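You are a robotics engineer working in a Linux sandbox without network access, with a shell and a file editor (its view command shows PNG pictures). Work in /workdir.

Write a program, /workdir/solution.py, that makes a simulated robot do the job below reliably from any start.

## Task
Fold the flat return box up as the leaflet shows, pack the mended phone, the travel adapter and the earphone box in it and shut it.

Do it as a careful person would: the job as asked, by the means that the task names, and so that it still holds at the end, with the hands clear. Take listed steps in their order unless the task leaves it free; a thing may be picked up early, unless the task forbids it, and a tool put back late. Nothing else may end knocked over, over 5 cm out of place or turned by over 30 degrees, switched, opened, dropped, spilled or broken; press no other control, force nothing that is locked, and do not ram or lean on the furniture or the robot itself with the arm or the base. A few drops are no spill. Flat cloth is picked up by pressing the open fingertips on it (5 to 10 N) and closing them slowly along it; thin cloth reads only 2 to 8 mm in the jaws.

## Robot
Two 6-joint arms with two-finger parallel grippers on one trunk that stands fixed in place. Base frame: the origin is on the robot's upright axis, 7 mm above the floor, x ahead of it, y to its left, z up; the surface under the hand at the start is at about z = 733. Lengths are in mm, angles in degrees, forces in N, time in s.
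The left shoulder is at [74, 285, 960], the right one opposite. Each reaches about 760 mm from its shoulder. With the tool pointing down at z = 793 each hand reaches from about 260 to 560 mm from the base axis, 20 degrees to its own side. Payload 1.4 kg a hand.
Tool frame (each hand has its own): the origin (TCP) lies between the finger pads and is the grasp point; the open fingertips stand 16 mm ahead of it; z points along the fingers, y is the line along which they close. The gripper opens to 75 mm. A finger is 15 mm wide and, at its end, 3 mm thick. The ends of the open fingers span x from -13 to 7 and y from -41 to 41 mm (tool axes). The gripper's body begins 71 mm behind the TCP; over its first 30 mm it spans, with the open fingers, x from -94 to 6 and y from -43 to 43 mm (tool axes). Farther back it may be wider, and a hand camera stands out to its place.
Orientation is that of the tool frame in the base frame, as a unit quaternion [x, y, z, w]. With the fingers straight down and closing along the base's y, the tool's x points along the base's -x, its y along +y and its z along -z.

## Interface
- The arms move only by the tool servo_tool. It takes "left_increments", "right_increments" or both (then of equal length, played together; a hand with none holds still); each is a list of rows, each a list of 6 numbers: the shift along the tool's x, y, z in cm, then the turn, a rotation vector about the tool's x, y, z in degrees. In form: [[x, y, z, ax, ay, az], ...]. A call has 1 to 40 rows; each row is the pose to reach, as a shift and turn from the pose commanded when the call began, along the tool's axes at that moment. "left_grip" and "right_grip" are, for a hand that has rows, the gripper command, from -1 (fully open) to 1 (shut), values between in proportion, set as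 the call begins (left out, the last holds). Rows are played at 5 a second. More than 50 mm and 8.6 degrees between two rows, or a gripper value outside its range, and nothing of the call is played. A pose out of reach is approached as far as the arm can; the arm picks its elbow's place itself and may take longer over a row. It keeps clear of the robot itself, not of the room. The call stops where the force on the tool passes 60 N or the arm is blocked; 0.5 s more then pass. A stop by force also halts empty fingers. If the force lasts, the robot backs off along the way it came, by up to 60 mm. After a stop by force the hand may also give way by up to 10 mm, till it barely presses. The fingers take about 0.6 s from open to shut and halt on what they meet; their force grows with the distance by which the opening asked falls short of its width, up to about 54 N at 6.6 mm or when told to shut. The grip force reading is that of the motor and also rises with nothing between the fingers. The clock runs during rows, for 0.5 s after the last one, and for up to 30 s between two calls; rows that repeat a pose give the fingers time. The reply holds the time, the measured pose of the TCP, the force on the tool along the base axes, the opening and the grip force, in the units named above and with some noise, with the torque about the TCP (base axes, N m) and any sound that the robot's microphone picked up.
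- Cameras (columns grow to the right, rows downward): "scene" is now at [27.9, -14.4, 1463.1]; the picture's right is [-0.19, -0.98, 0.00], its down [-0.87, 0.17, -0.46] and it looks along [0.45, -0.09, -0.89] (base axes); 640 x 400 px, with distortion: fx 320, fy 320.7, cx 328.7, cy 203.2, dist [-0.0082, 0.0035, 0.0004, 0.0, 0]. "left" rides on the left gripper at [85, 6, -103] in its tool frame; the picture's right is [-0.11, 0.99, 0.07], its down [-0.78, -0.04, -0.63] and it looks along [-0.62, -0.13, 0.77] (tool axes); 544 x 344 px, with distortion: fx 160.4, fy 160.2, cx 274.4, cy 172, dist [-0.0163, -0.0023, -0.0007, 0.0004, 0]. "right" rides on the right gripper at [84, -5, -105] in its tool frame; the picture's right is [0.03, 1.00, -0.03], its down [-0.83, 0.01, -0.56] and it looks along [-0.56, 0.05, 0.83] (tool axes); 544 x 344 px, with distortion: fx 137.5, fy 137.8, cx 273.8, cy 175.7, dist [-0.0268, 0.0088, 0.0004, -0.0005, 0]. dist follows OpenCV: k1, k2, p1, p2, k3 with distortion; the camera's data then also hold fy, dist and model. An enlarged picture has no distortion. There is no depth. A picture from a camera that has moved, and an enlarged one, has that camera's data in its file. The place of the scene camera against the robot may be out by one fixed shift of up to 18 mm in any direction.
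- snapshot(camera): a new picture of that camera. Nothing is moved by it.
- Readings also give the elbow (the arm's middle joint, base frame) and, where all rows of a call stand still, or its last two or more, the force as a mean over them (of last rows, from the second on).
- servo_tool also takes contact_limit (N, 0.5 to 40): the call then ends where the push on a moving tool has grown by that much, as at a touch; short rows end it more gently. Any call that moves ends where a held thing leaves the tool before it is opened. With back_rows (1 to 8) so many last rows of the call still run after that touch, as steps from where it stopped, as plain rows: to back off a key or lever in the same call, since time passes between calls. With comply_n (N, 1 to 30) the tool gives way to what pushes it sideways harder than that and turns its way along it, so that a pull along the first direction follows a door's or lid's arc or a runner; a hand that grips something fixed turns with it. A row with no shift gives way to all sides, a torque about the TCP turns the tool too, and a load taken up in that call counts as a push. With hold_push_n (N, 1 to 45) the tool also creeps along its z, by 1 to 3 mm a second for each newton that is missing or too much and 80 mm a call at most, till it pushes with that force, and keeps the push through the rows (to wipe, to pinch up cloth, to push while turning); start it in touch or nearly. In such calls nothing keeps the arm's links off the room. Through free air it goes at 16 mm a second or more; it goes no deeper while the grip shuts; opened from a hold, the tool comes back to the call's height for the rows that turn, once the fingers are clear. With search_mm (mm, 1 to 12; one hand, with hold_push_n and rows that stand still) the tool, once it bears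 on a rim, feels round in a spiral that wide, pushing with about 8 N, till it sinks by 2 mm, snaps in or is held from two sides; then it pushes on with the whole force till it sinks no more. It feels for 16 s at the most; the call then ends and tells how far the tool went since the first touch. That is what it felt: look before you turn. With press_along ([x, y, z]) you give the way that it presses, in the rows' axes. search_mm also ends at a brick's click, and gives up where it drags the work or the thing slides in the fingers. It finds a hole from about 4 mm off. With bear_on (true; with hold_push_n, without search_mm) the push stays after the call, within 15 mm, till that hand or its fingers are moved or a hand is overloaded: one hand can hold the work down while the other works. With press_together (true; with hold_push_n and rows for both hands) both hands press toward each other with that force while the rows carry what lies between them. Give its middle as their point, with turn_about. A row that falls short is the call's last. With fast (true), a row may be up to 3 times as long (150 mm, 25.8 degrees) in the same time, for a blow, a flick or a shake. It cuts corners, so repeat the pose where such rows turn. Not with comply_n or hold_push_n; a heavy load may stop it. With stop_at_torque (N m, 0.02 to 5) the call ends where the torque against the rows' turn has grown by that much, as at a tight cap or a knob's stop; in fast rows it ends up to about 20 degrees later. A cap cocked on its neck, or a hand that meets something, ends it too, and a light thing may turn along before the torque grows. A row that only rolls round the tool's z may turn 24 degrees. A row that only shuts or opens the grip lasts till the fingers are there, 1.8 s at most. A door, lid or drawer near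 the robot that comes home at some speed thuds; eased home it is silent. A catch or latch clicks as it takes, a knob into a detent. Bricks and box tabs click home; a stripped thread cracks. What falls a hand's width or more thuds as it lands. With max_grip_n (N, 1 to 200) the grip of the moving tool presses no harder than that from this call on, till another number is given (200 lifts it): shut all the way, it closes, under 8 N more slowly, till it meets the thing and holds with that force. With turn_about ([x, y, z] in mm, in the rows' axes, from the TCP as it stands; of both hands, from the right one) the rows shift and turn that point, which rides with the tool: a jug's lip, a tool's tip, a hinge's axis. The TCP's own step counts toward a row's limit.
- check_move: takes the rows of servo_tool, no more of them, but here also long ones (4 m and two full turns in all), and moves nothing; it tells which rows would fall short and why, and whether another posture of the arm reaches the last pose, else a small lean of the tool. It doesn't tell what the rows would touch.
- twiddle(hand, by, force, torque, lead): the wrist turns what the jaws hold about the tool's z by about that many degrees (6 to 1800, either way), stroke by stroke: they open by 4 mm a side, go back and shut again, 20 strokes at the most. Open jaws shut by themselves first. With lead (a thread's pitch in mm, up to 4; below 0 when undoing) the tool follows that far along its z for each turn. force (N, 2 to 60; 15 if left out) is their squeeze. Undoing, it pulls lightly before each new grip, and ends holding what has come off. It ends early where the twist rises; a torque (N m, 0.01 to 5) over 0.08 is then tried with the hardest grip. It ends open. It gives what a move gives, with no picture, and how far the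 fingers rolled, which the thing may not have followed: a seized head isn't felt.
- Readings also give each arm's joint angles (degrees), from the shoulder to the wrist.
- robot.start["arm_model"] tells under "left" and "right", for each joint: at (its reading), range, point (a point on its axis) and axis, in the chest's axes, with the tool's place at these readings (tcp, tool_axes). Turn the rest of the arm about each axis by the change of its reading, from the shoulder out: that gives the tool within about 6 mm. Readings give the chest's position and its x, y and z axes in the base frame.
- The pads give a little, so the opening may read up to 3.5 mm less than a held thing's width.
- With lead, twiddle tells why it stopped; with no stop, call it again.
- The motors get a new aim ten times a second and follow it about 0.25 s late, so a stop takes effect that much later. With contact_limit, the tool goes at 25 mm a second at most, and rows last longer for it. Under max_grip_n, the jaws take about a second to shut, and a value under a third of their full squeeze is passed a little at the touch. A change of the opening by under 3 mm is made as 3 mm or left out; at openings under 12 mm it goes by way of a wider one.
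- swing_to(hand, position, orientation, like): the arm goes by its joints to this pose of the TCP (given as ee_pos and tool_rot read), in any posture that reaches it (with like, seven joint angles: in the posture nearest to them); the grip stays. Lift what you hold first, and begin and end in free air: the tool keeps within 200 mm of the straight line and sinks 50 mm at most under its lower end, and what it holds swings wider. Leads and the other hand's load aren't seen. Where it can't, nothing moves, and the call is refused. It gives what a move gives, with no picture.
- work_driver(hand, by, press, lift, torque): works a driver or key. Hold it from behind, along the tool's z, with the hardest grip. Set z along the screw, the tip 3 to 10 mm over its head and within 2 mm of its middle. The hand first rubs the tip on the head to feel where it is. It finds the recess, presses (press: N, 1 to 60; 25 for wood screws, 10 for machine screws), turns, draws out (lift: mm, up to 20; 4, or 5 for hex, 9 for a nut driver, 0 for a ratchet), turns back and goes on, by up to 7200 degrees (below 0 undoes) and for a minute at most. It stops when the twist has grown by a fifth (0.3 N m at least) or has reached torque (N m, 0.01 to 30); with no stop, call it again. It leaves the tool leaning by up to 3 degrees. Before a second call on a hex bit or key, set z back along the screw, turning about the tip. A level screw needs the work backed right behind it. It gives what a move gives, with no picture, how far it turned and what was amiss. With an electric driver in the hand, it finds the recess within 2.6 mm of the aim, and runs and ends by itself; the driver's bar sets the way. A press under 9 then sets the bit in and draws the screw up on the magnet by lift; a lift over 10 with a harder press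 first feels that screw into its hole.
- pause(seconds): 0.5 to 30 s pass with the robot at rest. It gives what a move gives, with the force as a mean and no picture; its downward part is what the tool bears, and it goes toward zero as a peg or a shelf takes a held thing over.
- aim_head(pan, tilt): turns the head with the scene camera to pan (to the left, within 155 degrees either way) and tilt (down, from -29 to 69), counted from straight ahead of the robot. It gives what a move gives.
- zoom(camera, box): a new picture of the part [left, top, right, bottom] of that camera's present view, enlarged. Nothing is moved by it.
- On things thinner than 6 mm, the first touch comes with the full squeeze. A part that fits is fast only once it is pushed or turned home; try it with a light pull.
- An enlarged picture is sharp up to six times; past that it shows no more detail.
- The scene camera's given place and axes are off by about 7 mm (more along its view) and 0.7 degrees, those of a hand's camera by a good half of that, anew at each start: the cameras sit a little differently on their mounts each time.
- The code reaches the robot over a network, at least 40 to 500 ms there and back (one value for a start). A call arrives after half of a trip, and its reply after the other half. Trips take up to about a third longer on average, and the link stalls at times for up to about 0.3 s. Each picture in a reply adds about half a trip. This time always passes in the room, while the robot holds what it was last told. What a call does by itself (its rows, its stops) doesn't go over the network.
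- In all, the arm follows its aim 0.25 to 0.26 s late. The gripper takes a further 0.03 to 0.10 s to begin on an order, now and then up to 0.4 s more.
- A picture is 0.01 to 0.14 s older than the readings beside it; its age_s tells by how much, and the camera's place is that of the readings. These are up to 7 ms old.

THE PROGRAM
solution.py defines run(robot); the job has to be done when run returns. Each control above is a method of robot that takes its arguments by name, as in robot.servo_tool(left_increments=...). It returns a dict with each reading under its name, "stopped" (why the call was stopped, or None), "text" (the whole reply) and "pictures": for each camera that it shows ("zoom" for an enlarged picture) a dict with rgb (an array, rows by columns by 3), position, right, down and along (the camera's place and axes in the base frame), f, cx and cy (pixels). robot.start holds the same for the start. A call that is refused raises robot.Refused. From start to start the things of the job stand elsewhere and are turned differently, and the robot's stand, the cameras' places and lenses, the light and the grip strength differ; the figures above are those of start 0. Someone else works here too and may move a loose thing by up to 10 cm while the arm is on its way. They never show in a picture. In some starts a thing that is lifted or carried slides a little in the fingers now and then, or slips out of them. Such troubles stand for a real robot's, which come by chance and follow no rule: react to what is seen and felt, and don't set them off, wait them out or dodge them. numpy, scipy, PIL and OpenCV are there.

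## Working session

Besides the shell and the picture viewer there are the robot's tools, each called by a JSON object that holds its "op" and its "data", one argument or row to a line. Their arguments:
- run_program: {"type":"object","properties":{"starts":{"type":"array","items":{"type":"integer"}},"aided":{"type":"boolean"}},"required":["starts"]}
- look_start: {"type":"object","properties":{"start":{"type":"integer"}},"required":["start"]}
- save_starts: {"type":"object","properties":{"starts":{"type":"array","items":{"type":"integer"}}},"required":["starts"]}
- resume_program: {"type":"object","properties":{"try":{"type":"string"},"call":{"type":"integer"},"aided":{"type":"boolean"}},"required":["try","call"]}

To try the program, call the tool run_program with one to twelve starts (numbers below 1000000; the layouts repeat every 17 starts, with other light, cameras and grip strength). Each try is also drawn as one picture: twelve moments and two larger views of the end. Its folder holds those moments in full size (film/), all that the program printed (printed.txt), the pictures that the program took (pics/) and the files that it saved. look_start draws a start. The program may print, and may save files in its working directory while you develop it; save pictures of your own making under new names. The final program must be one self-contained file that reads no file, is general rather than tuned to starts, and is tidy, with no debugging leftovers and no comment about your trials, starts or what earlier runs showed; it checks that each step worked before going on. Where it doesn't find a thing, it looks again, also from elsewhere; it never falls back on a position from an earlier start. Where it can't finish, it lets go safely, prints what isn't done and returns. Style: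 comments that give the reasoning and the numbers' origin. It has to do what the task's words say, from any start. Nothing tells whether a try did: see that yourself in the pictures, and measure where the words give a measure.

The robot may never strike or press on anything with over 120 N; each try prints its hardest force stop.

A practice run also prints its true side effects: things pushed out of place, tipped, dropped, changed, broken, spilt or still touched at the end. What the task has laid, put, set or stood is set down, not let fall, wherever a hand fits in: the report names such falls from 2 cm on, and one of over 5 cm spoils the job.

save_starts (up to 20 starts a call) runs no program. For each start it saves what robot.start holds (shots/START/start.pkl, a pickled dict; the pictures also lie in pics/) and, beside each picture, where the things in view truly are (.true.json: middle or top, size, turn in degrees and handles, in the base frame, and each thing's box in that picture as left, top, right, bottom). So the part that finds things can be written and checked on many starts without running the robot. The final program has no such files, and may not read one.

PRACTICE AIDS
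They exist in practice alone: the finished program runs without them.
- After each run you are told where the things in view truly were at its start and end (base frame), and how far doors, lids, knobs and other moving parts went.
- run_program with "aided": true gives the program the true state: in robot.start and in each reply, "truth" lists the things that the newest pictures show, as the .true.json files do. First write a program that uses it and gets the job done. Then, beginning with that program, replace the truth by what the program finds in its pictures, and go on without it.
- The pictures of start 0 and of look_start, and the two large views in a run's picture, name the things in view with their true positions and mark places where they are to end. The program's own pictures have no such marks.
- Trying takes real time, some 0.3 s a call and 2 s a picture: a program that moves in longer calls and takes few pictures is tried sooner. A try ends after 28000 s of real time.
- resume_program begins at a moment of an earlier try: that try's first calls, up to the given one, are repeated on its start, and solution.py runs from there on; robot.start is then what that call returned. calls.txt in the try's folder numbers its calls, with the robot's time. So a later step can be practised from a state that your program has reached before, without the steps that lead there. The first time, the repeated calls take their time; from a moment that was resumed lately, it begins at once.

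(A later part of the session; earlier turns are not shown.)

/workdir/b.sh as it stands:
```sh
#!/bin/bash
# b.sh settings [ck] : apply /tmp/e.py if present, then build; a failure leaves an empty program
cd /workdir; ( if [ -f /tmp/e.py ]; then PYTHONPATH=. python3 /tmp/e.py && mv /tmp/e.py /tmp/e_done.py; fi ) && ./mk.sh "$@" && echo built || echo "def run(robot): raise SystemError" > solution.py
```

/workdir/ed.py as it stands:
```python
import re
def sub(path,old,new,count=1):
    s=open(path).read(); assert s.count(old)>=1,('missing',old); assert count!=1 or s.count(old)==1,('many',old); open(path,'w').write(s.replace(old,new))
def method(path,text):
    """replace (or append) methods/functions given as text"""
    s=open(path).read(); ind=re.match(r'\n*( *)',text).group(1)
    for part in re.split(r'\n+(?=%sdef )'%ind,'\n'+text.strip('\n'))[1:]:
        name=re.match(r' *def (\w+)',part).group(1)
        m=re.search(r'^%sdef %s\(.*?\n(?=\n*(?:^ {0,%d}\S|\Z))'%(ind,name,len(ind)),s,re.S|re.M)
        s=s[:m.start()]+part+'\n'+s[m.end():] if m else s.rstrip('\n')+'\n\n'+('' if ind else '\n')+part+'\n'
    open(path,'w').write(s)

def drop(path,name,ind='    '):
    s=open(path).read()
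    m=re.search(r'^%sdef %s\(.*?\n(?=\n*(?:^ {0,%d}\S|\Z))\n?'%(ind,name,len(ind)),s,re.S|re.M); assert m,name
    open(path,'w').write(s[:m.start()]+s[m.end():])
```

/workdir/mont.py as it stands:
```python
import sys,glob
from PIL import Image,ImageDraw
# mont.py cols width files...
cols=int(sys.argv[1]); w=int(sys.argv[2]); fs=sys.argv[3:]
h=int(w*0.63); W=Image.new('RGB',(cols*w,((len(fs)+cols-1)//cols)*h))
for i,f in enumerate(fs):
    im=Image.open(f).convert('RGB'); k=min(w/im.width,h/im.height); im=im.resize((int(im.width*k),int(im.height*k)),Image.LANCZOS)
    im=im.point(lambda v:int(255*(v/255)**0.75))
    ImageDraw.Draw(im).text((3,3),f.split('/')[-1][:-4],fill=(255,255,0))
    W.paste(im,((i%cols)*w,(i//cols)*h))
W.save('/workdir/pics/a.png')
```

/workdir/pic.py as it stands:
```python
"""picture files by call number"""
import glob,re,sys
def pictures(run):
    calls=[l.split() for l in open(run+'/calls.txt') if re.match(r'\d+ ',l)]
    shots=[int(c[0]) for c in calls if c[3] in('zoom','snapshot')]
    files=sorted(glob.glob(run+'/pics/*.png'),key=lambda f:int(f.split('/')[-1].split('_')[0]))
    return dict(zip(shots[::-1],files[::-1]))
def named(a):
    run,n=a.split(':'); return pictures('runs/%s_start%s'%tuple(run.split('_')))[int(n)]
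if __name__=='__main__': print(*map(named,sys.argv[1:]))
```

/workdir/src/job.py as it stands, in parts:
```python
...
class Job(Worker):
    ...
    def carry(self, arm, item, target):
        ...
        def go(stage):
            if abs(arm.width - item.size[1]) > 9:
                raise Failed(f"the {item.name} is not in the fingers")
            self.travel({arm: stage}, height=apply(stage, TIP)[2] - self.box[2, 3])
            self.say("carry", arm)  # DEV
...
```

{"op": "run_program", "data": {
  "starts": [103,104,105,106,107,108]
}}

```text
start 103: the program ran to its end; ended at 1151 s after 498 calls; force stops 0; side effects: none; picture: runs/141_start103/film.png
truly, at the start (base frame, mm): flat return box middle [310.0, -123.0, 737.0], turned -98.0 degrees; mended phone middle [352.0, 131.0, 744.0], turned 75.0 degrees; flat return box inside top [312.0, -123.0, 738.0], turned -98.0 degrees; travel adapter middle [547.0, -345.0, 746.0], turned -109.0 degrees; earphone box middle [257.0, -358.0, 746.0], turned -44.0 degrees; flat return box left front ear middle [230.0, 6.0, 737.0], turned to -0.0 degrees (shut 90.0, open 0.0); flat return box left side middle [327.0, -8.0, 737.0], turned to 0.0 degrees (shut 90.0, open 0.0); flat return box front wall middle [215.0, -109.0, 737.0], turned to -0.0 degrees (shut 90.0, open 0.0); flat return box wall top middle [187.0, -105.0, 737.0], turned to -0.0 degrees (shut 90.0, open 0.0); flat return box left back ear middle [421.0, -22.0, 737.0], turned to 0.0 degrees (shut 90.0, open 0.0); flat return box inner wall middle [160.0, -102.0, 737.0], turned to -0.0 degrees (shut 90.0, open 0.0); flat return box right side middle [293.0, -238.0, 737.0], turned to 0.0 degrees (shut 90.0, open 0.0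); flat return box right back ear middle [388.0, -252.0, 737.0], turned to 0.0 degrees (shut 90.0, open 0.0); flat return box back wall middle [405.0, -137.0, 737.0], turned to -0.0 degrees (shut 90.0, open 0.0); flat return box right front ear middle [197.0, -224.0, 737.0], turned to -0.0 degrees (shut 90.0, open 0.0); flat return box right lid wing middle [483.0, -255.0, 737.0], turned to 0.0 degrees (shut 90.0, open 0.0)
truly, at the end (base frame, mm): flat return box middle [402.0, -7.0, 737.0], turned -89.0 degrees; green charging lead middle [382.0, 336.0, 737.0]; blue charging lead middle [386.0, 324.0, 739.0]; wide green plug middle [443.0, 429.0, 740.0], turned -67.0 degrees; wide blue plug middle [469.0, 318.0, 740.0], turned -162.0 degrees; narrow blue plug middle [463.0, 221.0, 739.0], turned -138.0 degrees; narrow green plug middle [507.0, 315.0, 739.0], turned -56.0 degrees; flat return box right front ear middle [335.0, -70.0, 761.0], turned to 89.6 degrees (shut 90.0, open 0.0); flat return box right side middle [404.0, -99.0, 761.0], turned to 89.6 degrees (shut 90.0, open 0.0); flat return box left side middle [401.0, 85.0, 761.0], turned to 89.9 degrees (shut 90.0, open 0.0); flat return box right lid wing middle [408.0, -93.0, 765.0], turned to 91.9 degrees (shut 90.0, open 0.0); flat return box left front ear middle [333.0, 54.0, 761.0], turned to 89.6 degrees (shut 90.0, open 0.0); flat return box left lid wing middle [405.0, 78.0, 765.0], turned to 97.9 degrees (shut 90.0, open 0.0); charger switch middle [594.0, 448.0, 798.0], slid to 0.0 (shut 0.0, open 14.0); flat return box wall top middle [334.0, -8.0, 786.0], turned to 91.6 degrees (shut 90.0, open 0.0); flat return box front wall middle [330.0, -8.0, 761.0], turned to 89.4 degrees (shut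 90.0, open 0.0)
truly, parts that move: flat return box left front ear turns from 90 (shut) to 0 (open) degrees: -0 at the start, -77.1 to 149.9 on the way, 89.6 at the end; flat return box left side turns from 90 (shut) to 0 (open) degrees: 0 at the start, 0 to 160.5 on the way, 89.9 at the end; flat return box front wall turns from 90 (shut) to 0 (open) degrees: -0 at the start, -0 to 90.6 on the way, 89.4 at the end; flat return box wall top turns from 90 (shut) to 0 (open) degrees: -0 at the start, -0 to 98.6 on the way, 91.6 at the end; flat return box left back ear turns from 90 (shut) to 0 (open) degrees: 0 at the start, -77.1 to 149 on the way, 89.4 at the end; flat return box inner wall turns from 90 (shut) to 0 (open) degrees: -0 at the start, -0 to 107.8 on the way, 87.5 at the end; flat return box right side turns from 90 (shut) to 0 (open) degrees: 0 at the start, 0 to 160.2 on the way, 89.6 at the end; flat return box right back ear turns from 90 (shut) to 0 (open) degrees: 0 at the start, -75.8 to 150.6 on the way, 89.4 at the end
The box is folded, packed and shut.

start 104: the program ran to its end; ended at 1106 s after 503 calls; force stops 0; side effects: none; picture: runs/141_start104/film.png
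truly, at the start (base frame, mm): flat return box middle [473.0, -197.0, 738.0], turned -112.0 degrees; mended phone middle [441.0, 160.0, 746.0], turned -11.0 degrees; flat return box inside top [474.0, -197.0, 740.0], turned -112.0 degrees; travel adapter middle [414.0, -424.0, 747.0], turned -8.0 degrees; earphone box middle [538.0, -420.0, 748.0], turned 22.0 degrees; flat return box right front ear middle [339.0, -269.0, 738.0], turned to -0.0 degrees (shut 90.0, open 0.0); flat return box inner wall middle [332.0, -141.0, 738.0], turned to -0.0 degrees (shut 90.0, open 0.0); flat return box left front ear middle [424.0, -53.0, 738.0], turned to -0.0 degrees (shut 90.0, open 0.0); flat return box wall top middle [357.0, -151.0, 738.0], turned to -0.0 degrees (shut 90.0, open 0.0); flat return box front wall middle [383.0, -161.0, 738.0], turned to -0.0 degrees (shut 90.0, open 0.0); flat return box right side middle [430.0, -305.0, 738.0], turned to 0.0 degrees (shut 90.0, open 0.0); flat return box left side middle [515.0, -89.0, 738.0], turned to 0.0 degrees (shut 90.0, open 0.0); flat return box right back ear middle [519.0, -340.0, 738.0], turned to 0.0 degrees (shut 90.0, open 0.0); blue charging lead middle [447.0, 239.0, 739.0]; flat return box back wall middle [562.0, -232.0, 738.0], turned to -0.0 degrees (shut 90.0, open 0.0); flat return box left back ear middle [604.0, -124.0, 738.0], turned to 0.0 degrees (shut 90.0, open 0.0)
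truly, at the end (base frame, mm): flat return box middle [434.0, -19.0, 738.0], turned -91.0 degrees; mended phone middle [468.0, -11.0, 749.0], turned -91.0 degrees; flat return box inside top [436.0, -19.0, 740.0], turned -91.0 degrees; travel adapter middle [424.0, -258.0, 754.0], turned -43.0 degrees; earphone box middle [538.0, -420.0, 748.0], turned 22.0 degrees; green charging lead middle [457.0, 357.0, 739.0]; blue charging lead middle [447.0, 239.0, 739.0]; flat return box right side middle [433.0, -110.0, 763.0], turned to 89.4 degrees (shut 90.0, open 0.0); wide green plug middle [541.0, 413.0, 741.0], turned -88.0 degrees; wide blue plug middle [534.0, 247.0, 741.0], turned -123.0 degrees; flat return box left front ear middle [366.0, 44.0, 763.0], turned to 89.6 degrees (shut 90.0, open 0.0); flat return box left side middle [435.0, 73.0, 763.0], turned to 90.1 degrees (shut 90.0, open 0.0); narrow green plug middle [576.0, 321.0, 741.0], turned -108.0 degrees; flat return box wall top middle [365.0, -18.0, 787.0], turned to 92.1 degrees (shut 90.0, open 0.0); narrow blue plug middle [561.0, 218.0, 741.0], turned -92.0 degrees; flat return box front wall middle [362.0, -18.0, 763.0], turned to 89.4 degrees (shut 90.0, open 0.0)
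truly, parts that move: flat return box right front ear turns from 90 (shut) to 0 (open) degrees: -0 at the start, -75.3 to 150.4 on the way, 89.6 at the end; flat return box inner wall turns from 90 (shut) to 0 (open) degrees: -0 at the start, -0 to 108.4 on the way, 87.1 at the end; flat return box left front ear turns from 90 (shut) to 0 (open) degrees: -0 at the start, -76.9 to 149.7 on the way, 89.6 at the end; flat return box wall top turns from 90 (shut) to 0 (open) degrees: -0 at the start, -0 to 98.3 on the way, 92.1 at the end; flat return box front wall turns from 90 (shut) to 0 (open) degrees: -0 at the start, -0 to 91 on the way, 89.4 at the end; flat return box right side turns from 90 (shut) to 0 (open) degrees: 0 at the start, 0 to 160.1 on the way, 89.4 at the end; flat return box left side turns from 90 (shut) to 0 (open) degrees: 0 at the start, 0 to 160.5 on the way, 90.1 at the end; flat return box right back ear turns from 90 (shut) to 0 (open) degrees: 0 at the start, -75.3 to 153 on the way, 88.5 at the end
Gave up packing the travel adapter: the travel adapter is not in the fingers.
Not done: packing the travel adapter, packing the earphone box, shutting the lid.

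start 105: the program ran to its end; ended at 1139 s after 487 calls; force stops 0; side effects: none; picture: runs/141_start105/film.png
truly, at the start (base frame, mm): flat return box middle [366.0, -27.0, 745.0], turned -77.0 degrees; mended phone middle [499.0, 194.0, 753.0], turned 14.0 degrees; flat return box inside top [368.0, -26.0, 747.0], turned -77.0 degrees; travel adapter middle [326.0, -303.0, 755.0], turned 145.0 degrees; earphone box middle [449.0, -251.0, 754.0], turned -85.0 degrees; flat return box left front ear middle [245.0, 65.0, 745.0], turned to -0.0 degrees (shut 90.0, open 0.0); flat return box left side middle [340.0, 87.0, 745.0], turned to 0.0 degrees (shut 90.0, open 0.0); flat return box front wall middle [272.0, -48.0, 745.0], turned to -0.0 degrees (shut 90.0, open 0.0); flat return box wall top middle [245.0, -54.0, 745.0], turned to -0.0 degrees (shut 90.0, open 0.0); flat return box right side middle [392.0, -140.0, 745.0], turned to 0.0 degrees (shut 90.0, open 0.0); flat return box inner wall middle [218.0, -60.0, 745.0], turned to -0.0 degrees (shut 90.0, open 0.0); flat return box right front ear middle [297.0, -162.0, 745.0], turned to -0.0 degrees (shut 90.0, open 0.0); flat return box left back ear middle [434.0, 108.0, 745.0], turned to 0.0 degrees (shut 90.0, open 0.0); flat return box right back ear middle [485.0, -119.0, 745.0], turned to 0.0 degrees (shut 90.0, open 0.0); flat return box back wall middle [460.0, -5.0, 745.0], turned to -0.0 degrees (shut 90.0, open 0.0); flat return box right lid wing middle [575.0, -87.0, 745.0], turned to 0.0 degrees (shut 90.0, open 0.0)
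truly, at the end (base frame, mm): flat return box middle [411.0, 86.0, 745.0], turned -90.0 degrees; blue charging lead middle [352.0, 411.0, 746.0]; green charging lead middle [324.0, 507.0, 748.0]; narrow green plug middle [395.0, 512.0, 747.0], turned -28.0 degrees; narrow blue plug middle [452.0, 366.0, 747.0], turned -90.0 degrees; wide blue plug middle [460.0, 454.0, 748.0], turned -100.0 degrees; wide green plug middle [440.0, 517.0, 749.0], turned -87.0 degrees; flat return box left side middle [411.0, 178.0, 770.0], turned to 89.6 degrees (shut 90.0, open 0.0); flat return box left lid wing middle [415.0, 171.0, 772.0], turned to 95.5 degrees (shut 90.0, open 0.0); flat return box wall top middle [342.0, 86.0, 794.0], turned to 91.4 degrees (shut 90.0, open 0.0); flat return box front wall middle [339.0, 86.0, 770.0], turned to 89.4 degrees (shut 90.0, open 0.0); flat return box inner wall middle [346.0, 86.0, 770.0], turned to 87.8 degrees (shut 90.0, open 0.0); flat return box lid flap middle [350.0, 86.0, 768.0], turned to 85.7 degrees (shut 90.0, open 0.0); flat return box left back ear middle [479.0, 150.0, 770.0], turned to 89.5 degrees (shut 90.0, open 0.0); flat return box lid middle [417.0, 86.0, 791.0], turned to 94.1 degrees (shut 90.0, open 0.0); charger switch middle [547.0, 587.0, 806.0], slid to 0.0 (shut 0.0, open 14.0)
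truly, parts that move: flat return box left front ear turns from 90 (shut) to 0 (open) degrees: -0 at the start, -76 to 149.9 on the way, 89.6 at the end; flat return box left side turns from 90 (shut) to 0 (open) degrees: 0 at the start, 0 to 160.2 on the way, 89.6 at the end; flat return box front wall turns from 90 (shut) to 0 (open) degrees: -0 at the start, -0 to 90.6 on the way, 89.4 at the end; flat return box wall top turns from 90 (shut) to 0 (open) degrees: -0 at the start, -0 to 98.2 on the way, 91.4 at the end; flat return box right side turns from 90 (shut) to 0 (open) degrees: 0 at the start, 0 to 160.5 on the way, 91.5 at the end; flat return box inner wall turns from 90 (shut) to 0 (open) degrees: -0 at the start, -0 to 110.4 on the way, 87.8 at the end; flat return box right front ear turns from 90 (shut) to 0 (open) degrees: -0 at the start, -76.7 to 151.6 on the way, 89.6 at the end; flat return box left back ear turns from 90 (shut) to 0 (open) degrees: 0 at the start, -75.9 to 147.5 on the way, 89.5 at the end
The box is folded, packed and shut.

start 106: the program ran to its end; ended at 1063 s after 475 calls; force stops 0; side effects: none; picture: runs/141_start106/film.png
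truly, at the start (base frame, mm): flat return box middle [418.0, -38.0, 739.0], turned -88.0 degrees; mended phone middle [517.0, 209.0, 746.0], turned -16.0 degrees; flat return box inside top [419.0, -38.0, 741.0], turned -88.0 degrees; travel adapter middle [469.0, -274.0, 749.0], turned 77.0 degrees; earphone box middle [380.0, -263.0, 748.0], turned -22.0 degrees; flat return box right front ear middle [324.0, -157.0, 739.0], turned to -0.0 degrees (shut 90.0, open 0.0); flat return box right side middle [422.0, -154.0, 739.0], turned to 0.0 degrees (shut 90.0, open 0.0); flat return box left front ear middle [316.0, 74.0, 739.0], turned to -0.0 degrees (shut 90.0, open 0.0); flat return box right back ear middle [518.0, -151.0, 739.0], turned to 0.0 degrees (shut 90.0, open 0.0); flat return box inner wall middle [266.0, -43.0, 739.0], turned to -0.0 degrees (shut 90.0, open 0.0); flat return box wall top middle [294.0, -42.0, 739.0], turned to -0.0 degrees (shut 90.0, open 0.0); flat return box front wall middle [322.0, -41.0, 739.0], turned to -0.0 degrees (shut 90.0, open 0.0); flat return box left side middle [414.0, 78.0, 739.0], turned to 0.0 degrees (shut 90.0, open 0.0); flat return box right lid wing middle [612.0, -137.0, 739.0], turned to 0.0 degrees (shut 90.0, open 0.0); flat return box back wall middle [514.0, -35.0, 739.0], turned to -0.0 degrees (shut 90.0, open 0.0); blue charging lead middle [332.0, 285.0, 740.0]
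truly, at the end (base frame, mm): flat return box middle [407.0, -5.0, 739.0], turned -86.0 degrees; blue charging lead middle [332.0, 285.0, 740.0]; green charging lead middle [350.0, 464.0, 740.0]; narrow green plug middle [419.0, 408.0, 742.0], turned -117.0 degrees; wide blue plug middle [432.0, 330.0, 742.0], turned -89.0 degrees; narrow blue plug middle [436.0, 229.0, 742.0], turned -76.0 degrees; wide green plug middle [474.0, 463.0, 742.0], turned -86.0 degrees; flat return box right side middle [414.0, -96.0, 764.0], turned to 90.4 degrees (shut 90.0, open 0.0); flat return box left side middle [400.0, 87.0, 764.0], turned to 89.9 degrees (shut 90.0, open 0.0); flat return box right lid wing middle [418.0, -89.0, 769.0], turned to 96.3 degrees (shut 90.0, open 0.0); flat return box left lid wing middle [405.0, 81.0, 769.0], turned to 95.3 degrees (shut 90.0, open 0.0); flat return box left front ear middle [334.0, 52.0, 764.0], turned to 89.6 degrees (shut 90.0, open 0.0); flat return box wall top middle [339.0, -10.0, 788.0], turned to 92.1 degrees (shut 90.0, open 0.0); charger switch middle [601.0, 519.0, 801.0], slid to 0.0 (shut 0.0, open 14.0); flat return box front wall middle [335.0, -10.0, 764.0], turned to 89.4 degrees (shut 90.0, open 0.0); flat return box inner wall middle [342.0, -9.0, 764.0], turned to 87.0 degrees (shut 90.0, open 0.0)
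truly, parts that move: flat return box right front ear turns from 90 (shut) to 0 (open) degrees: -0 at the start, -77.6 to 151.2 on the way, 89.6 at the end; flat return box right side turns from 90 (shut) to 0 (open) degrees: 0 at the start, 0 to 160.7 on the way, 90.4 at the end; flat return box left front ear turns from 90 (shut) to 0 (open) degrees: -0 at the start, -77.7 to 148.9 on the way, 89.6 at the end; flat return box right back ear turns from 90 (shut) to 0 (open) degrees: 0 at the start, -77.6 to 149.5 on the way, 89.5 at the end; flat return box inner wall turns from 90 (shut) to 0 (open) degrees: -0 at the start, -0 to 108.2 on the way, 87 at the end; flat return box wall top turns from 90 (shut) to 0 (open) degrees: -0 at the start, -0 to 98.3 on the way, 92.1 at the end; flat return box front wall turns from 90 (shut) to 0 (open) degrees: -0 at the start, -0 to 90.6 on the way, 89.4 at the end; flat return box left side turns from 90 (shut) to 0 (open) degrees: 0 at the start, 0 to 160.7 on the way, 89.9 at the end
The box is folded, packed and shut.

start 107: the program ran to its end; ended at 1138 s after 477 calls; force stops 0; side effects: none; picture: runs/141_start107/film.png
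truly, at the start (base frame, mm): flat return box middle [364.0, 8.0, 745.0], turned -112.0 degrees; mended phone middle [567.0, 168.0, 752.0], turned 152.0 degrees; flat return box inside top [366.0, 7.0, 746.0], turned -112.0 degrees; travel adapter middle [549.0, -271.0, 755.0], turned -110.0 degrees; earphone box middle [350.0, -296.0, 753.0], turned 165.0 degrees; flat return box wall top middle [249.0, 55.0, 745.0], turned to -0.0 degrees (shut 90.0, open 0.0); flat return box front wall middle [275.0, 45.0, 745.0], turned to -0.0 degrees (shut 90.0, open 0.0); flat return box inner wall middle [224.0, 66.0, 745.0], turned to -0.0 degrees (shut 90.0, open 0.0); flat return box left front ear middle [318.0, 152.0, 745.0], turned to -0.0 degrees (shut 90.0, open 0.0); flat return box right front ear middle [230.0, -62.0, 745.0], turned to -0.0 degrees (shut 90.0, open 0.0); flat return box left side middle [408.0, 116.0, 745.0], turned to 0.0 degrees (shut 90.0, open 0.0); flat return box right back ear middle [409.0, -136.0, 745.0], turned to 0.0 degrees (shut 90.0, open 0.0); flat return box right side middle [320.0, -99.0, 745.0], turned to 0.0 degrees (shut 90.0, open 0.0); flat return box back wall middle [453.0, -28.0, 745.0], turned to -0.0 degrees (shut 90.0, open 0.0); flat return box right lid wing middle [500.0, -162.0, 745.0], turned to 0.0 degrees (shut 90.0, open 0.0); flat return box left back ear middle [497.0, 79.0, 745.0], turned to 0.0 degrees (shut 90.0, open 0.0)
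truly, at the end (base frame, mm): flat return box middle [390.0, 89.0, 745.0], turned -92.0 degrees; flat return box inside top [392.0, 89.0, 746.0], turned -92.0 degrees; blue charging lead middle [345.0, 339.0, 746.0]; green charging lead middle [330.0, 478.0, 746.0]; wide blue plug middle [443.0, 344.0, 748.0], turned -96.0 degrees; flat return box left front ear middle [324.0, 154.0, 770.0], turned to 89.6 degrees (shut 90.0, open 0.0); narrow green plug middle [434.0, 473.0, 747.0], turned -51.0 degrees; narrow blue plug middle [455.0, 324.0, 747.0], turned -91.0 degrees; flat return box left side middle [393.0, 181.0, 770.0], turned to 89.6 degrees (shut 90.0, open 0.0); wide green plug middle [426.0, 515.0, 748.0], turned -97.0 degrees; flat return box left lid wing middle [398.0, 173.0, 772.0], turned to 97.6 degrees (shut 90.0, open 0.0); flat return box wall top middle [322.0, 91.0, 794.0], turned to 91.6 degrees (shut 90.0, open 0.0); flat return box front wall middle [318.0, 92.0, 770.0], turned to 89.4 degrees (shut 90.0, open 0.0); flat return box inner wall middle [326.0, 91.0, 770.0], turned to 87.5 degrees (shut 90.0, open 0.0); flat return box lid flap middle [330.0, 91.0, 768.0], turned to 85.3 degrees (shut 90.0, open 0.0); flat return box left back ear middle [461.0, 151.0, 770.0], turned to 89.5 degrees (shut 90.0, open 0.0)
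truly, parts that move: flat return box wall top turns from 90 (shut) to 0 (open) degrees: -0 at the start, -0 to 97.8 on the way, 91.6 at the end; flat return box front wall turns from 90 (shut) to 0 (open) degrees: -0 at the start, -0 to 90.6 on the way, 89.4 at the end; flat return box inner wall turns from 90 (shut) to 0 (open) degrees: -0 at the start, -0 to 108.4 on the way, 87.5 at the end; flat return box left front ear turns from 90 (shut) to 0 (open) degrees: -0 at the start, -75.8 to 151.3 on the way, 89.6 at the end; flat return box right front ear turns from 90 (shut) to 0 (open) degrees: -0 at the start, -75.6 to 151.1 on the way, 89.6 at the end; flat return box left side turns from 90 (shut) to 0 (open) degrees: 0 at the start, 0 to 160.2 on the way, 89.6 at the end; flat return box right back ear turns from 90 (shut) to 0 (open) degrees: 0 at the start, -75.5 to 150.4 on the way, 89.5 at the end; flat return box right side turns from 90 (shut) to 0 (open) degrees: 0 at the start, 0 to 160.1 on the way, 91.5 at the end
The box is folded, packed and shut.

start 108: the program ran to its end; ended at 1153 s after 513 calls; force stops 0; side effects: none; picture: runs/141_start108/film.png
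truly, at the start (base frame, mm): flat return box middle [432.0, -137.0, 743.0], turned -69.0 degrees; mended phone middle [506.0, 188.0, 749.0], turned -26.0 degrees; flat return box inside top [433.0, -136.0, 744.0], turned -69.0 degrees; travel adapter middle [682.0, -329.0, 753.0], turned 2.0 degrees; earphone box middle [479.0, -406.0, 752.0], turned 35.0 degrees; flat return box left front ear middle [299.0, -64.0, 743.0], turned to -0.0 degrees (shut 90.0, open 0.0); flat return box inner wall middle [290.0, -192.0, 743.0], turned to -0.0 degrees (shut 90.0, open 0.0); flat return box left side middle [390.0, -29.0, 743.0], turned to 0.0 degrees (shut 90.0, open 0.0); flat return box wall top middle [316.0, -182.0, 743.0], turned to -0.0 degrees (shut 90.0, open 0.0); flat return box right front ear middle [383.0, -280.0, 743.0], turned to -0.0 degrees (shut 90.0, open 0.0); flat return box front wall middle [342.0, -172.0, 743.0], turned to -0.0 degrees (shut 90.0, open 0.0); flat return box right side middle [474.0, -245.0, 743.0], turned to 0.0 degrees (shut 90.0, open 0.0); flat return box left back ear middle [479.0, 6.0, 743.0], turned to 0.0 degrees (shut 90.0, open 0.0); flat return box right back ear middle [563.0, -211.0, 743.0], turned to 0.0 degrees (shut 90.0, open 0.0); flat return box back wall middle [522.0, -102.0, 743.0], turned to -0.0 degrees (shut 90.0, open 0.0); blue charging lead middle [388.0, 312.0, 745.0]
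truly, at the end (base frame, mm): flat return box middle [410.0, 15.0, 743.0], turned -90.0 degrees; blue charging lead middle [388.0, 312.0, 745.0]; green charging lead middle [441.0, 387.0, 743.0]; wide blue plug middle [485.0, 333.0, 746.0], turned -92.0 degrees; narrow blue plug middle [498.0, 301.0, 745.0], turned -78.0 degrees; wide green plug middle [494.0, 477.0, 746.0], turned -59.0 degrees; flat return box left front ear middle [341.0, 77.0, 768.0], turned to 89.6 degrees (shut 90.0, open 0.0); flat return box left side middle [410.0, 107.0, 767.0], turned to 89.2 degrees (shut 90.0, open 0.0); flat return box left lid wing middle [413.0, 99.0, 773.0], turned to 99.0 degrees (shut 90.0, open 0.0); flat return box right front ear middle [341.0, -48.0, 768.0], turned to 89.6 degrees (shut 90.0, open 0.0); flat return box right side middle [409.0, -77.0, 767.0], turned to 89.4 degrees (shut 90.0, open 0.0); narrow green plug middle [563.0, 410.0, 745.0], turned -55.0 degrees; flat return box right lid wing middle [412.0, -71.0, 773.0], turned to 95.3 degrees (shut 90.0, open 0.0); flat return box wall top middle [341.0, 15.0, 792.0], turned to 90.3 degrees (shut 90.0, open 0.0); flat return box front wall middle [338.0, 15.0, 767.0], turned to 89.4 degrees (shut 90.0, open 0.0); flat return box lid flap middle [349.0, 15.0, 771.0], turned to 88.5 degrees (shut 90.0, open 0.0)
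truly, parts that move: flat return box left front ear turns from 90 (shut) to 0 (open) degrees: -0 at the start, -76.9 to 146.7 on the way, 89.6 at the end; flat return box inner wall turns from 90 (shut) to 0 (open) degrees: -0 at the start, -0 to 107.3 on the way, 88.9 at the end; flat return box left side turns from 90 (shut) to 0 (open) degrees: 0 at the start, 0 to 160.5 on the way, 89.2 at the end; flat return box wall top turns from 90 (shut) to 0 (open) degrees: -0 at the start, -0 to 90.7 on the way, 90.3 at the end; flat return box right front ear turns from 90 (shut) to 0 (open) degrees: -0 at the start, -76.2 to 151.7 on the way, 89.6 at the end; flat return box front wall turns from 90 (shut) to 0 (open) degrees: -0 at the start, -0 to 90.9 on the way, 89.4 at the end; flat return box right side turns from 90 (shut) to 0 (open) degrees: 0 at the start, 0 to 160.3 on the way, 89.4 at the end; flat return box left back ear turns from 90 (shut) to 0 (open) degrees: 0 at the start, -76.9 to 149.7 on the way, 89.5 at the end
The box is folded, packed and shut.
```

```bash
cd /workdir && ls runs/141_start104; sed -n '370,505p' runs/141_start104/calls.txt | cut -c1-110 | awk '{printf "%s | ", $0} NR%2==0{print ""}' | head -70
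```

```text
calls.txt
film
film.png
pics
printed.txt
solution.py
370 899.7 s servo_tool | 371 902.9 s servo_tool | 
372 904.0 s pause | 373 905.6 s servo_tool | 
374 906.6 s servo_tool | 375 907.4 s swing_to | 
376 909.0 s servo_tool | 377 909.9 s servo_tool | 
378 910.7 s swing_to | 379 912.3 s servo_tool | 
380 916.3 s servo_tool | 381 917.9 s servo_tool | 
382 918.0 s zoom | 383 918.8 s snapshot | 
384 919.0 s snapshot | 385 923.3 s servo_tool | 
386 924.7 s servo_tool | 387 928.5 s servo_tool | 
388 930.9 s servo_tool | 389 931.7 s servo_tool | 
390 934.1 s servo_tool | 391 937.9 s servo_tool | 
392 939.5 s servo_tool | 393 939.6 s zoom | 
394 940.9 s zoom | 395 941.7 s zoom | 
396 942.7 s zoom | 397 942.9 s zoom | 
398 943.1 s zoom | 399 945.9 s zoom | 
400 950.1 s servo_tool | 401 950.2 s snapshot | 
402 953.1 s servo_tool | 403 954.7 s servo_tool | 
404 956.7 s servo_tool | 405 957.8 s pause | 
406 958.8 s servo_tool | 407 960.4 s servo_tool | 
408 963.0 s servo_tool | 409 964.6 s servo_tool | 
410 966.2 s servo_tool | 411 969.0 s servo_tool | 
412 970.6 s servo_tool | 413 970.7 s zoom | 
414 971.5 s snapshot | 415 971.8 s zoom | 
416 972.7 s zoom | 417 973.7 s zoom | 
418 973.9 s zoom | 419 974.1 s zoom | 
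420 976.5 s zoom | 421 980.9 s servo_tool | 
422 981.0 s snapshot | 423 983.9 s servo_tool | 
424 985.5 s servo_tool | 425 989.9 s servo_tool | 
426 991.0 s pause | 427 992.0 s servo_tool | 
428 993.6 s servo_tool | 429 996.2 s servo_tool | 
430 997.8 s servo_tool | 431 999.4 s servo_tool | 
432 1002.4 s servo_tool | 433 1004.0 s servo_tool | 
434 1004.1 s zoom | 435 1004.9 s snapshot | 
436 1005.1 s zoom | 437 1006.0 s zoom | 
438 1007.0 s zoom | 439 1007.1 s zoom | 
440 1007.3 s zoom | 441 1009.7 s zoom | 
442 1013.8 s servo_tool | 443 1013.8 s snapshot | 
444 1016.2 s servo_tool | 445 1017.8 s servo_tool | 
446 1022.0 s servo_tool | 447 1023.1 s pause | 
448 1024.1 s servo_tool | 449 1025.7 s servo_tool | 
450 1028.3 s servo_tool | 451 1029.9 s servo_tool | 
452 1032.1 s servo_tool | 453 1034.9 s servo_tool | 
454 1036.5 s servo_tool | 455 1036.6 s zoom | 
456 1037.4 s snapshot | 457 1037.7 s zoom | 
458 1038.8 s zoom | 459 1039.7 s zoom | 
460 1039.9 s zoom | 461 1040.0 s zoom | 
462 1042.5 s zoom | 463 1046.6 s servo_tool | 
464 1046.7 s snapshot | 465 1049.7 s servo_tool | 
466 1050.9 s servo_tool | 467 1052.5 s servo_tool | 
468 1053.7 s servo_tool | 469 1054.8 s servo_tool | 
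470 1056.0 s servo_tool | 471 1058.0 s servo_tool | 
472 1059.1 s pause | 473 1060.1 s servo_tool | 
474 1061.7 s servo_tool | 475 1064.3 s servo_tool | 
476 1065.9 s servo_tool | 477 1067.5 s servo_tool | 
478 1070.3 s servo_tool | 479 1072.1 s servo_tool | 
480 1072.2 s zoom | 481 1073.1 s snapshot | 
482 1073.3 s zoom | 483 1074.2 s zoom | 
484 1075.2 s zoom | 485 1075.4 s zoom | 
486 1075.6 s zoom | 487 1077.8 s zoom | 
488 1082.0 s servo_tool | 489 1082.0 s snapshot | 
490 1084.5 s servo_tool | 491 1086.1 s servo_tool | 
492 1088.1 s servo_tool | 493 1089.7 s servo_tool | 
494 1090.7 s pause | 495 1092.7 s servo_tool | 
496 1094.3 s servo_tool | 497 1096.9 s servo_tool | 
498 1098.5 s servo_tool | 499 1100.1 s servo_tool | 
500 1102.9 s servo_tool | 501 1104.7 s servo_tool | 
502 1104.8 s zoom | 503 1105.7 s snapshot | 
```

```bash
cd /workdir && sed -n '345,372p' runs/141_start104/calls.txt | awk '{printf "%s %s | ", $1,$4}'; echo; python3 mont.py 4 470 $(python3 pic.py 141_104:{399,401,420,422,441,443,462,464,487,489}) 
```

```text
345 servo_tool | 346 servo_tool | 347 servo_tool | 348 servo_tool | 349 servo_tool | 350 servo_tool | 351 servo_tool | 352 pause | 353 servo_tool | 354 servo_tool | 355 servo_tool | 356 servo_tool | 357 servo_tool | 358 zoom | 359 zoom | 360 zoom | 361 zoom | 362 zoom | 363 zoom | 364 zoom | 365 servo_tool | 366 snapshot | 367 servo_tool | 368 servo_tool | 369 servo_tool | 370 servo_tool | 371 servo_tool | 372 pause | 
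```

View /workdir/pics/a.png

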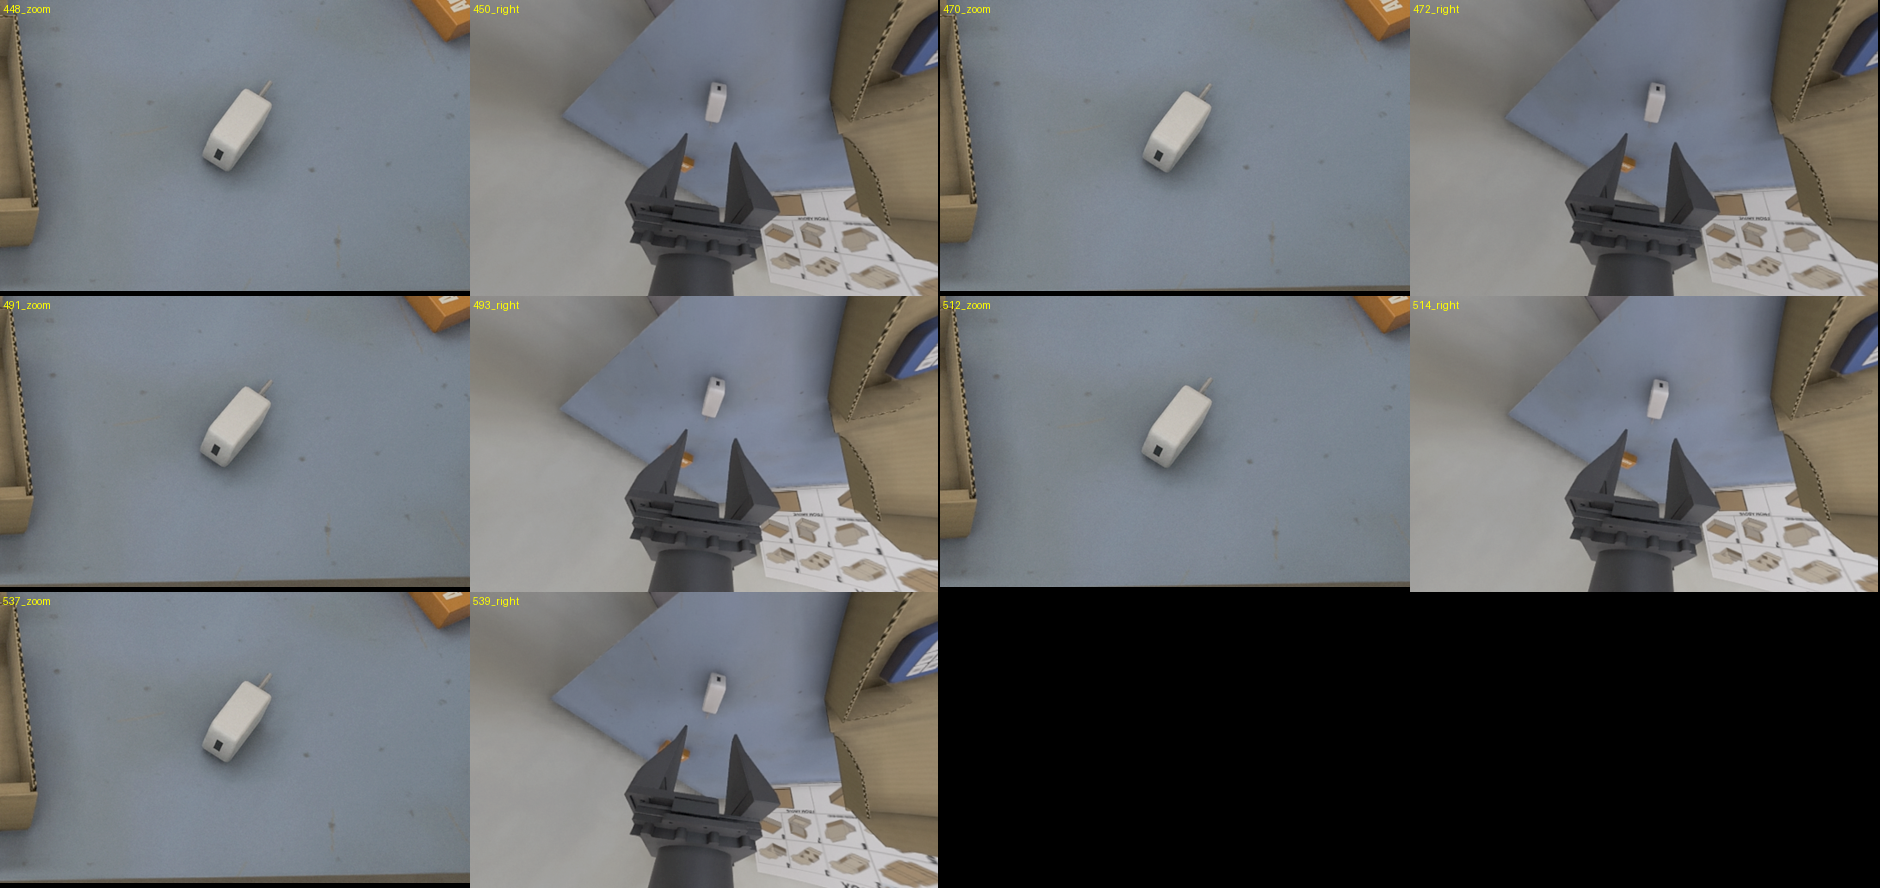

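```bash
cd /workdir && cat > /tmp/e.py <<'EOF'
from ed import *
p='src/job.py'
sub(p,"            if abs(arm.width - item.size[1]) > 9:\n","            if min(abs(arm.width - across) for across in item.size[1:]) > 9:          # it fits under the lid on its edge too\n")
EOF
./b.sh ""; python3 - <<'EOF'
import cv2,numpy as np
ims=[cv2.imread('runs/141_start%d/film.png'%s) for s in (103,105,106,107,108)]
print(ims[0].shape)
EOF
```

```text
built
(1000, 1280, 3)
```

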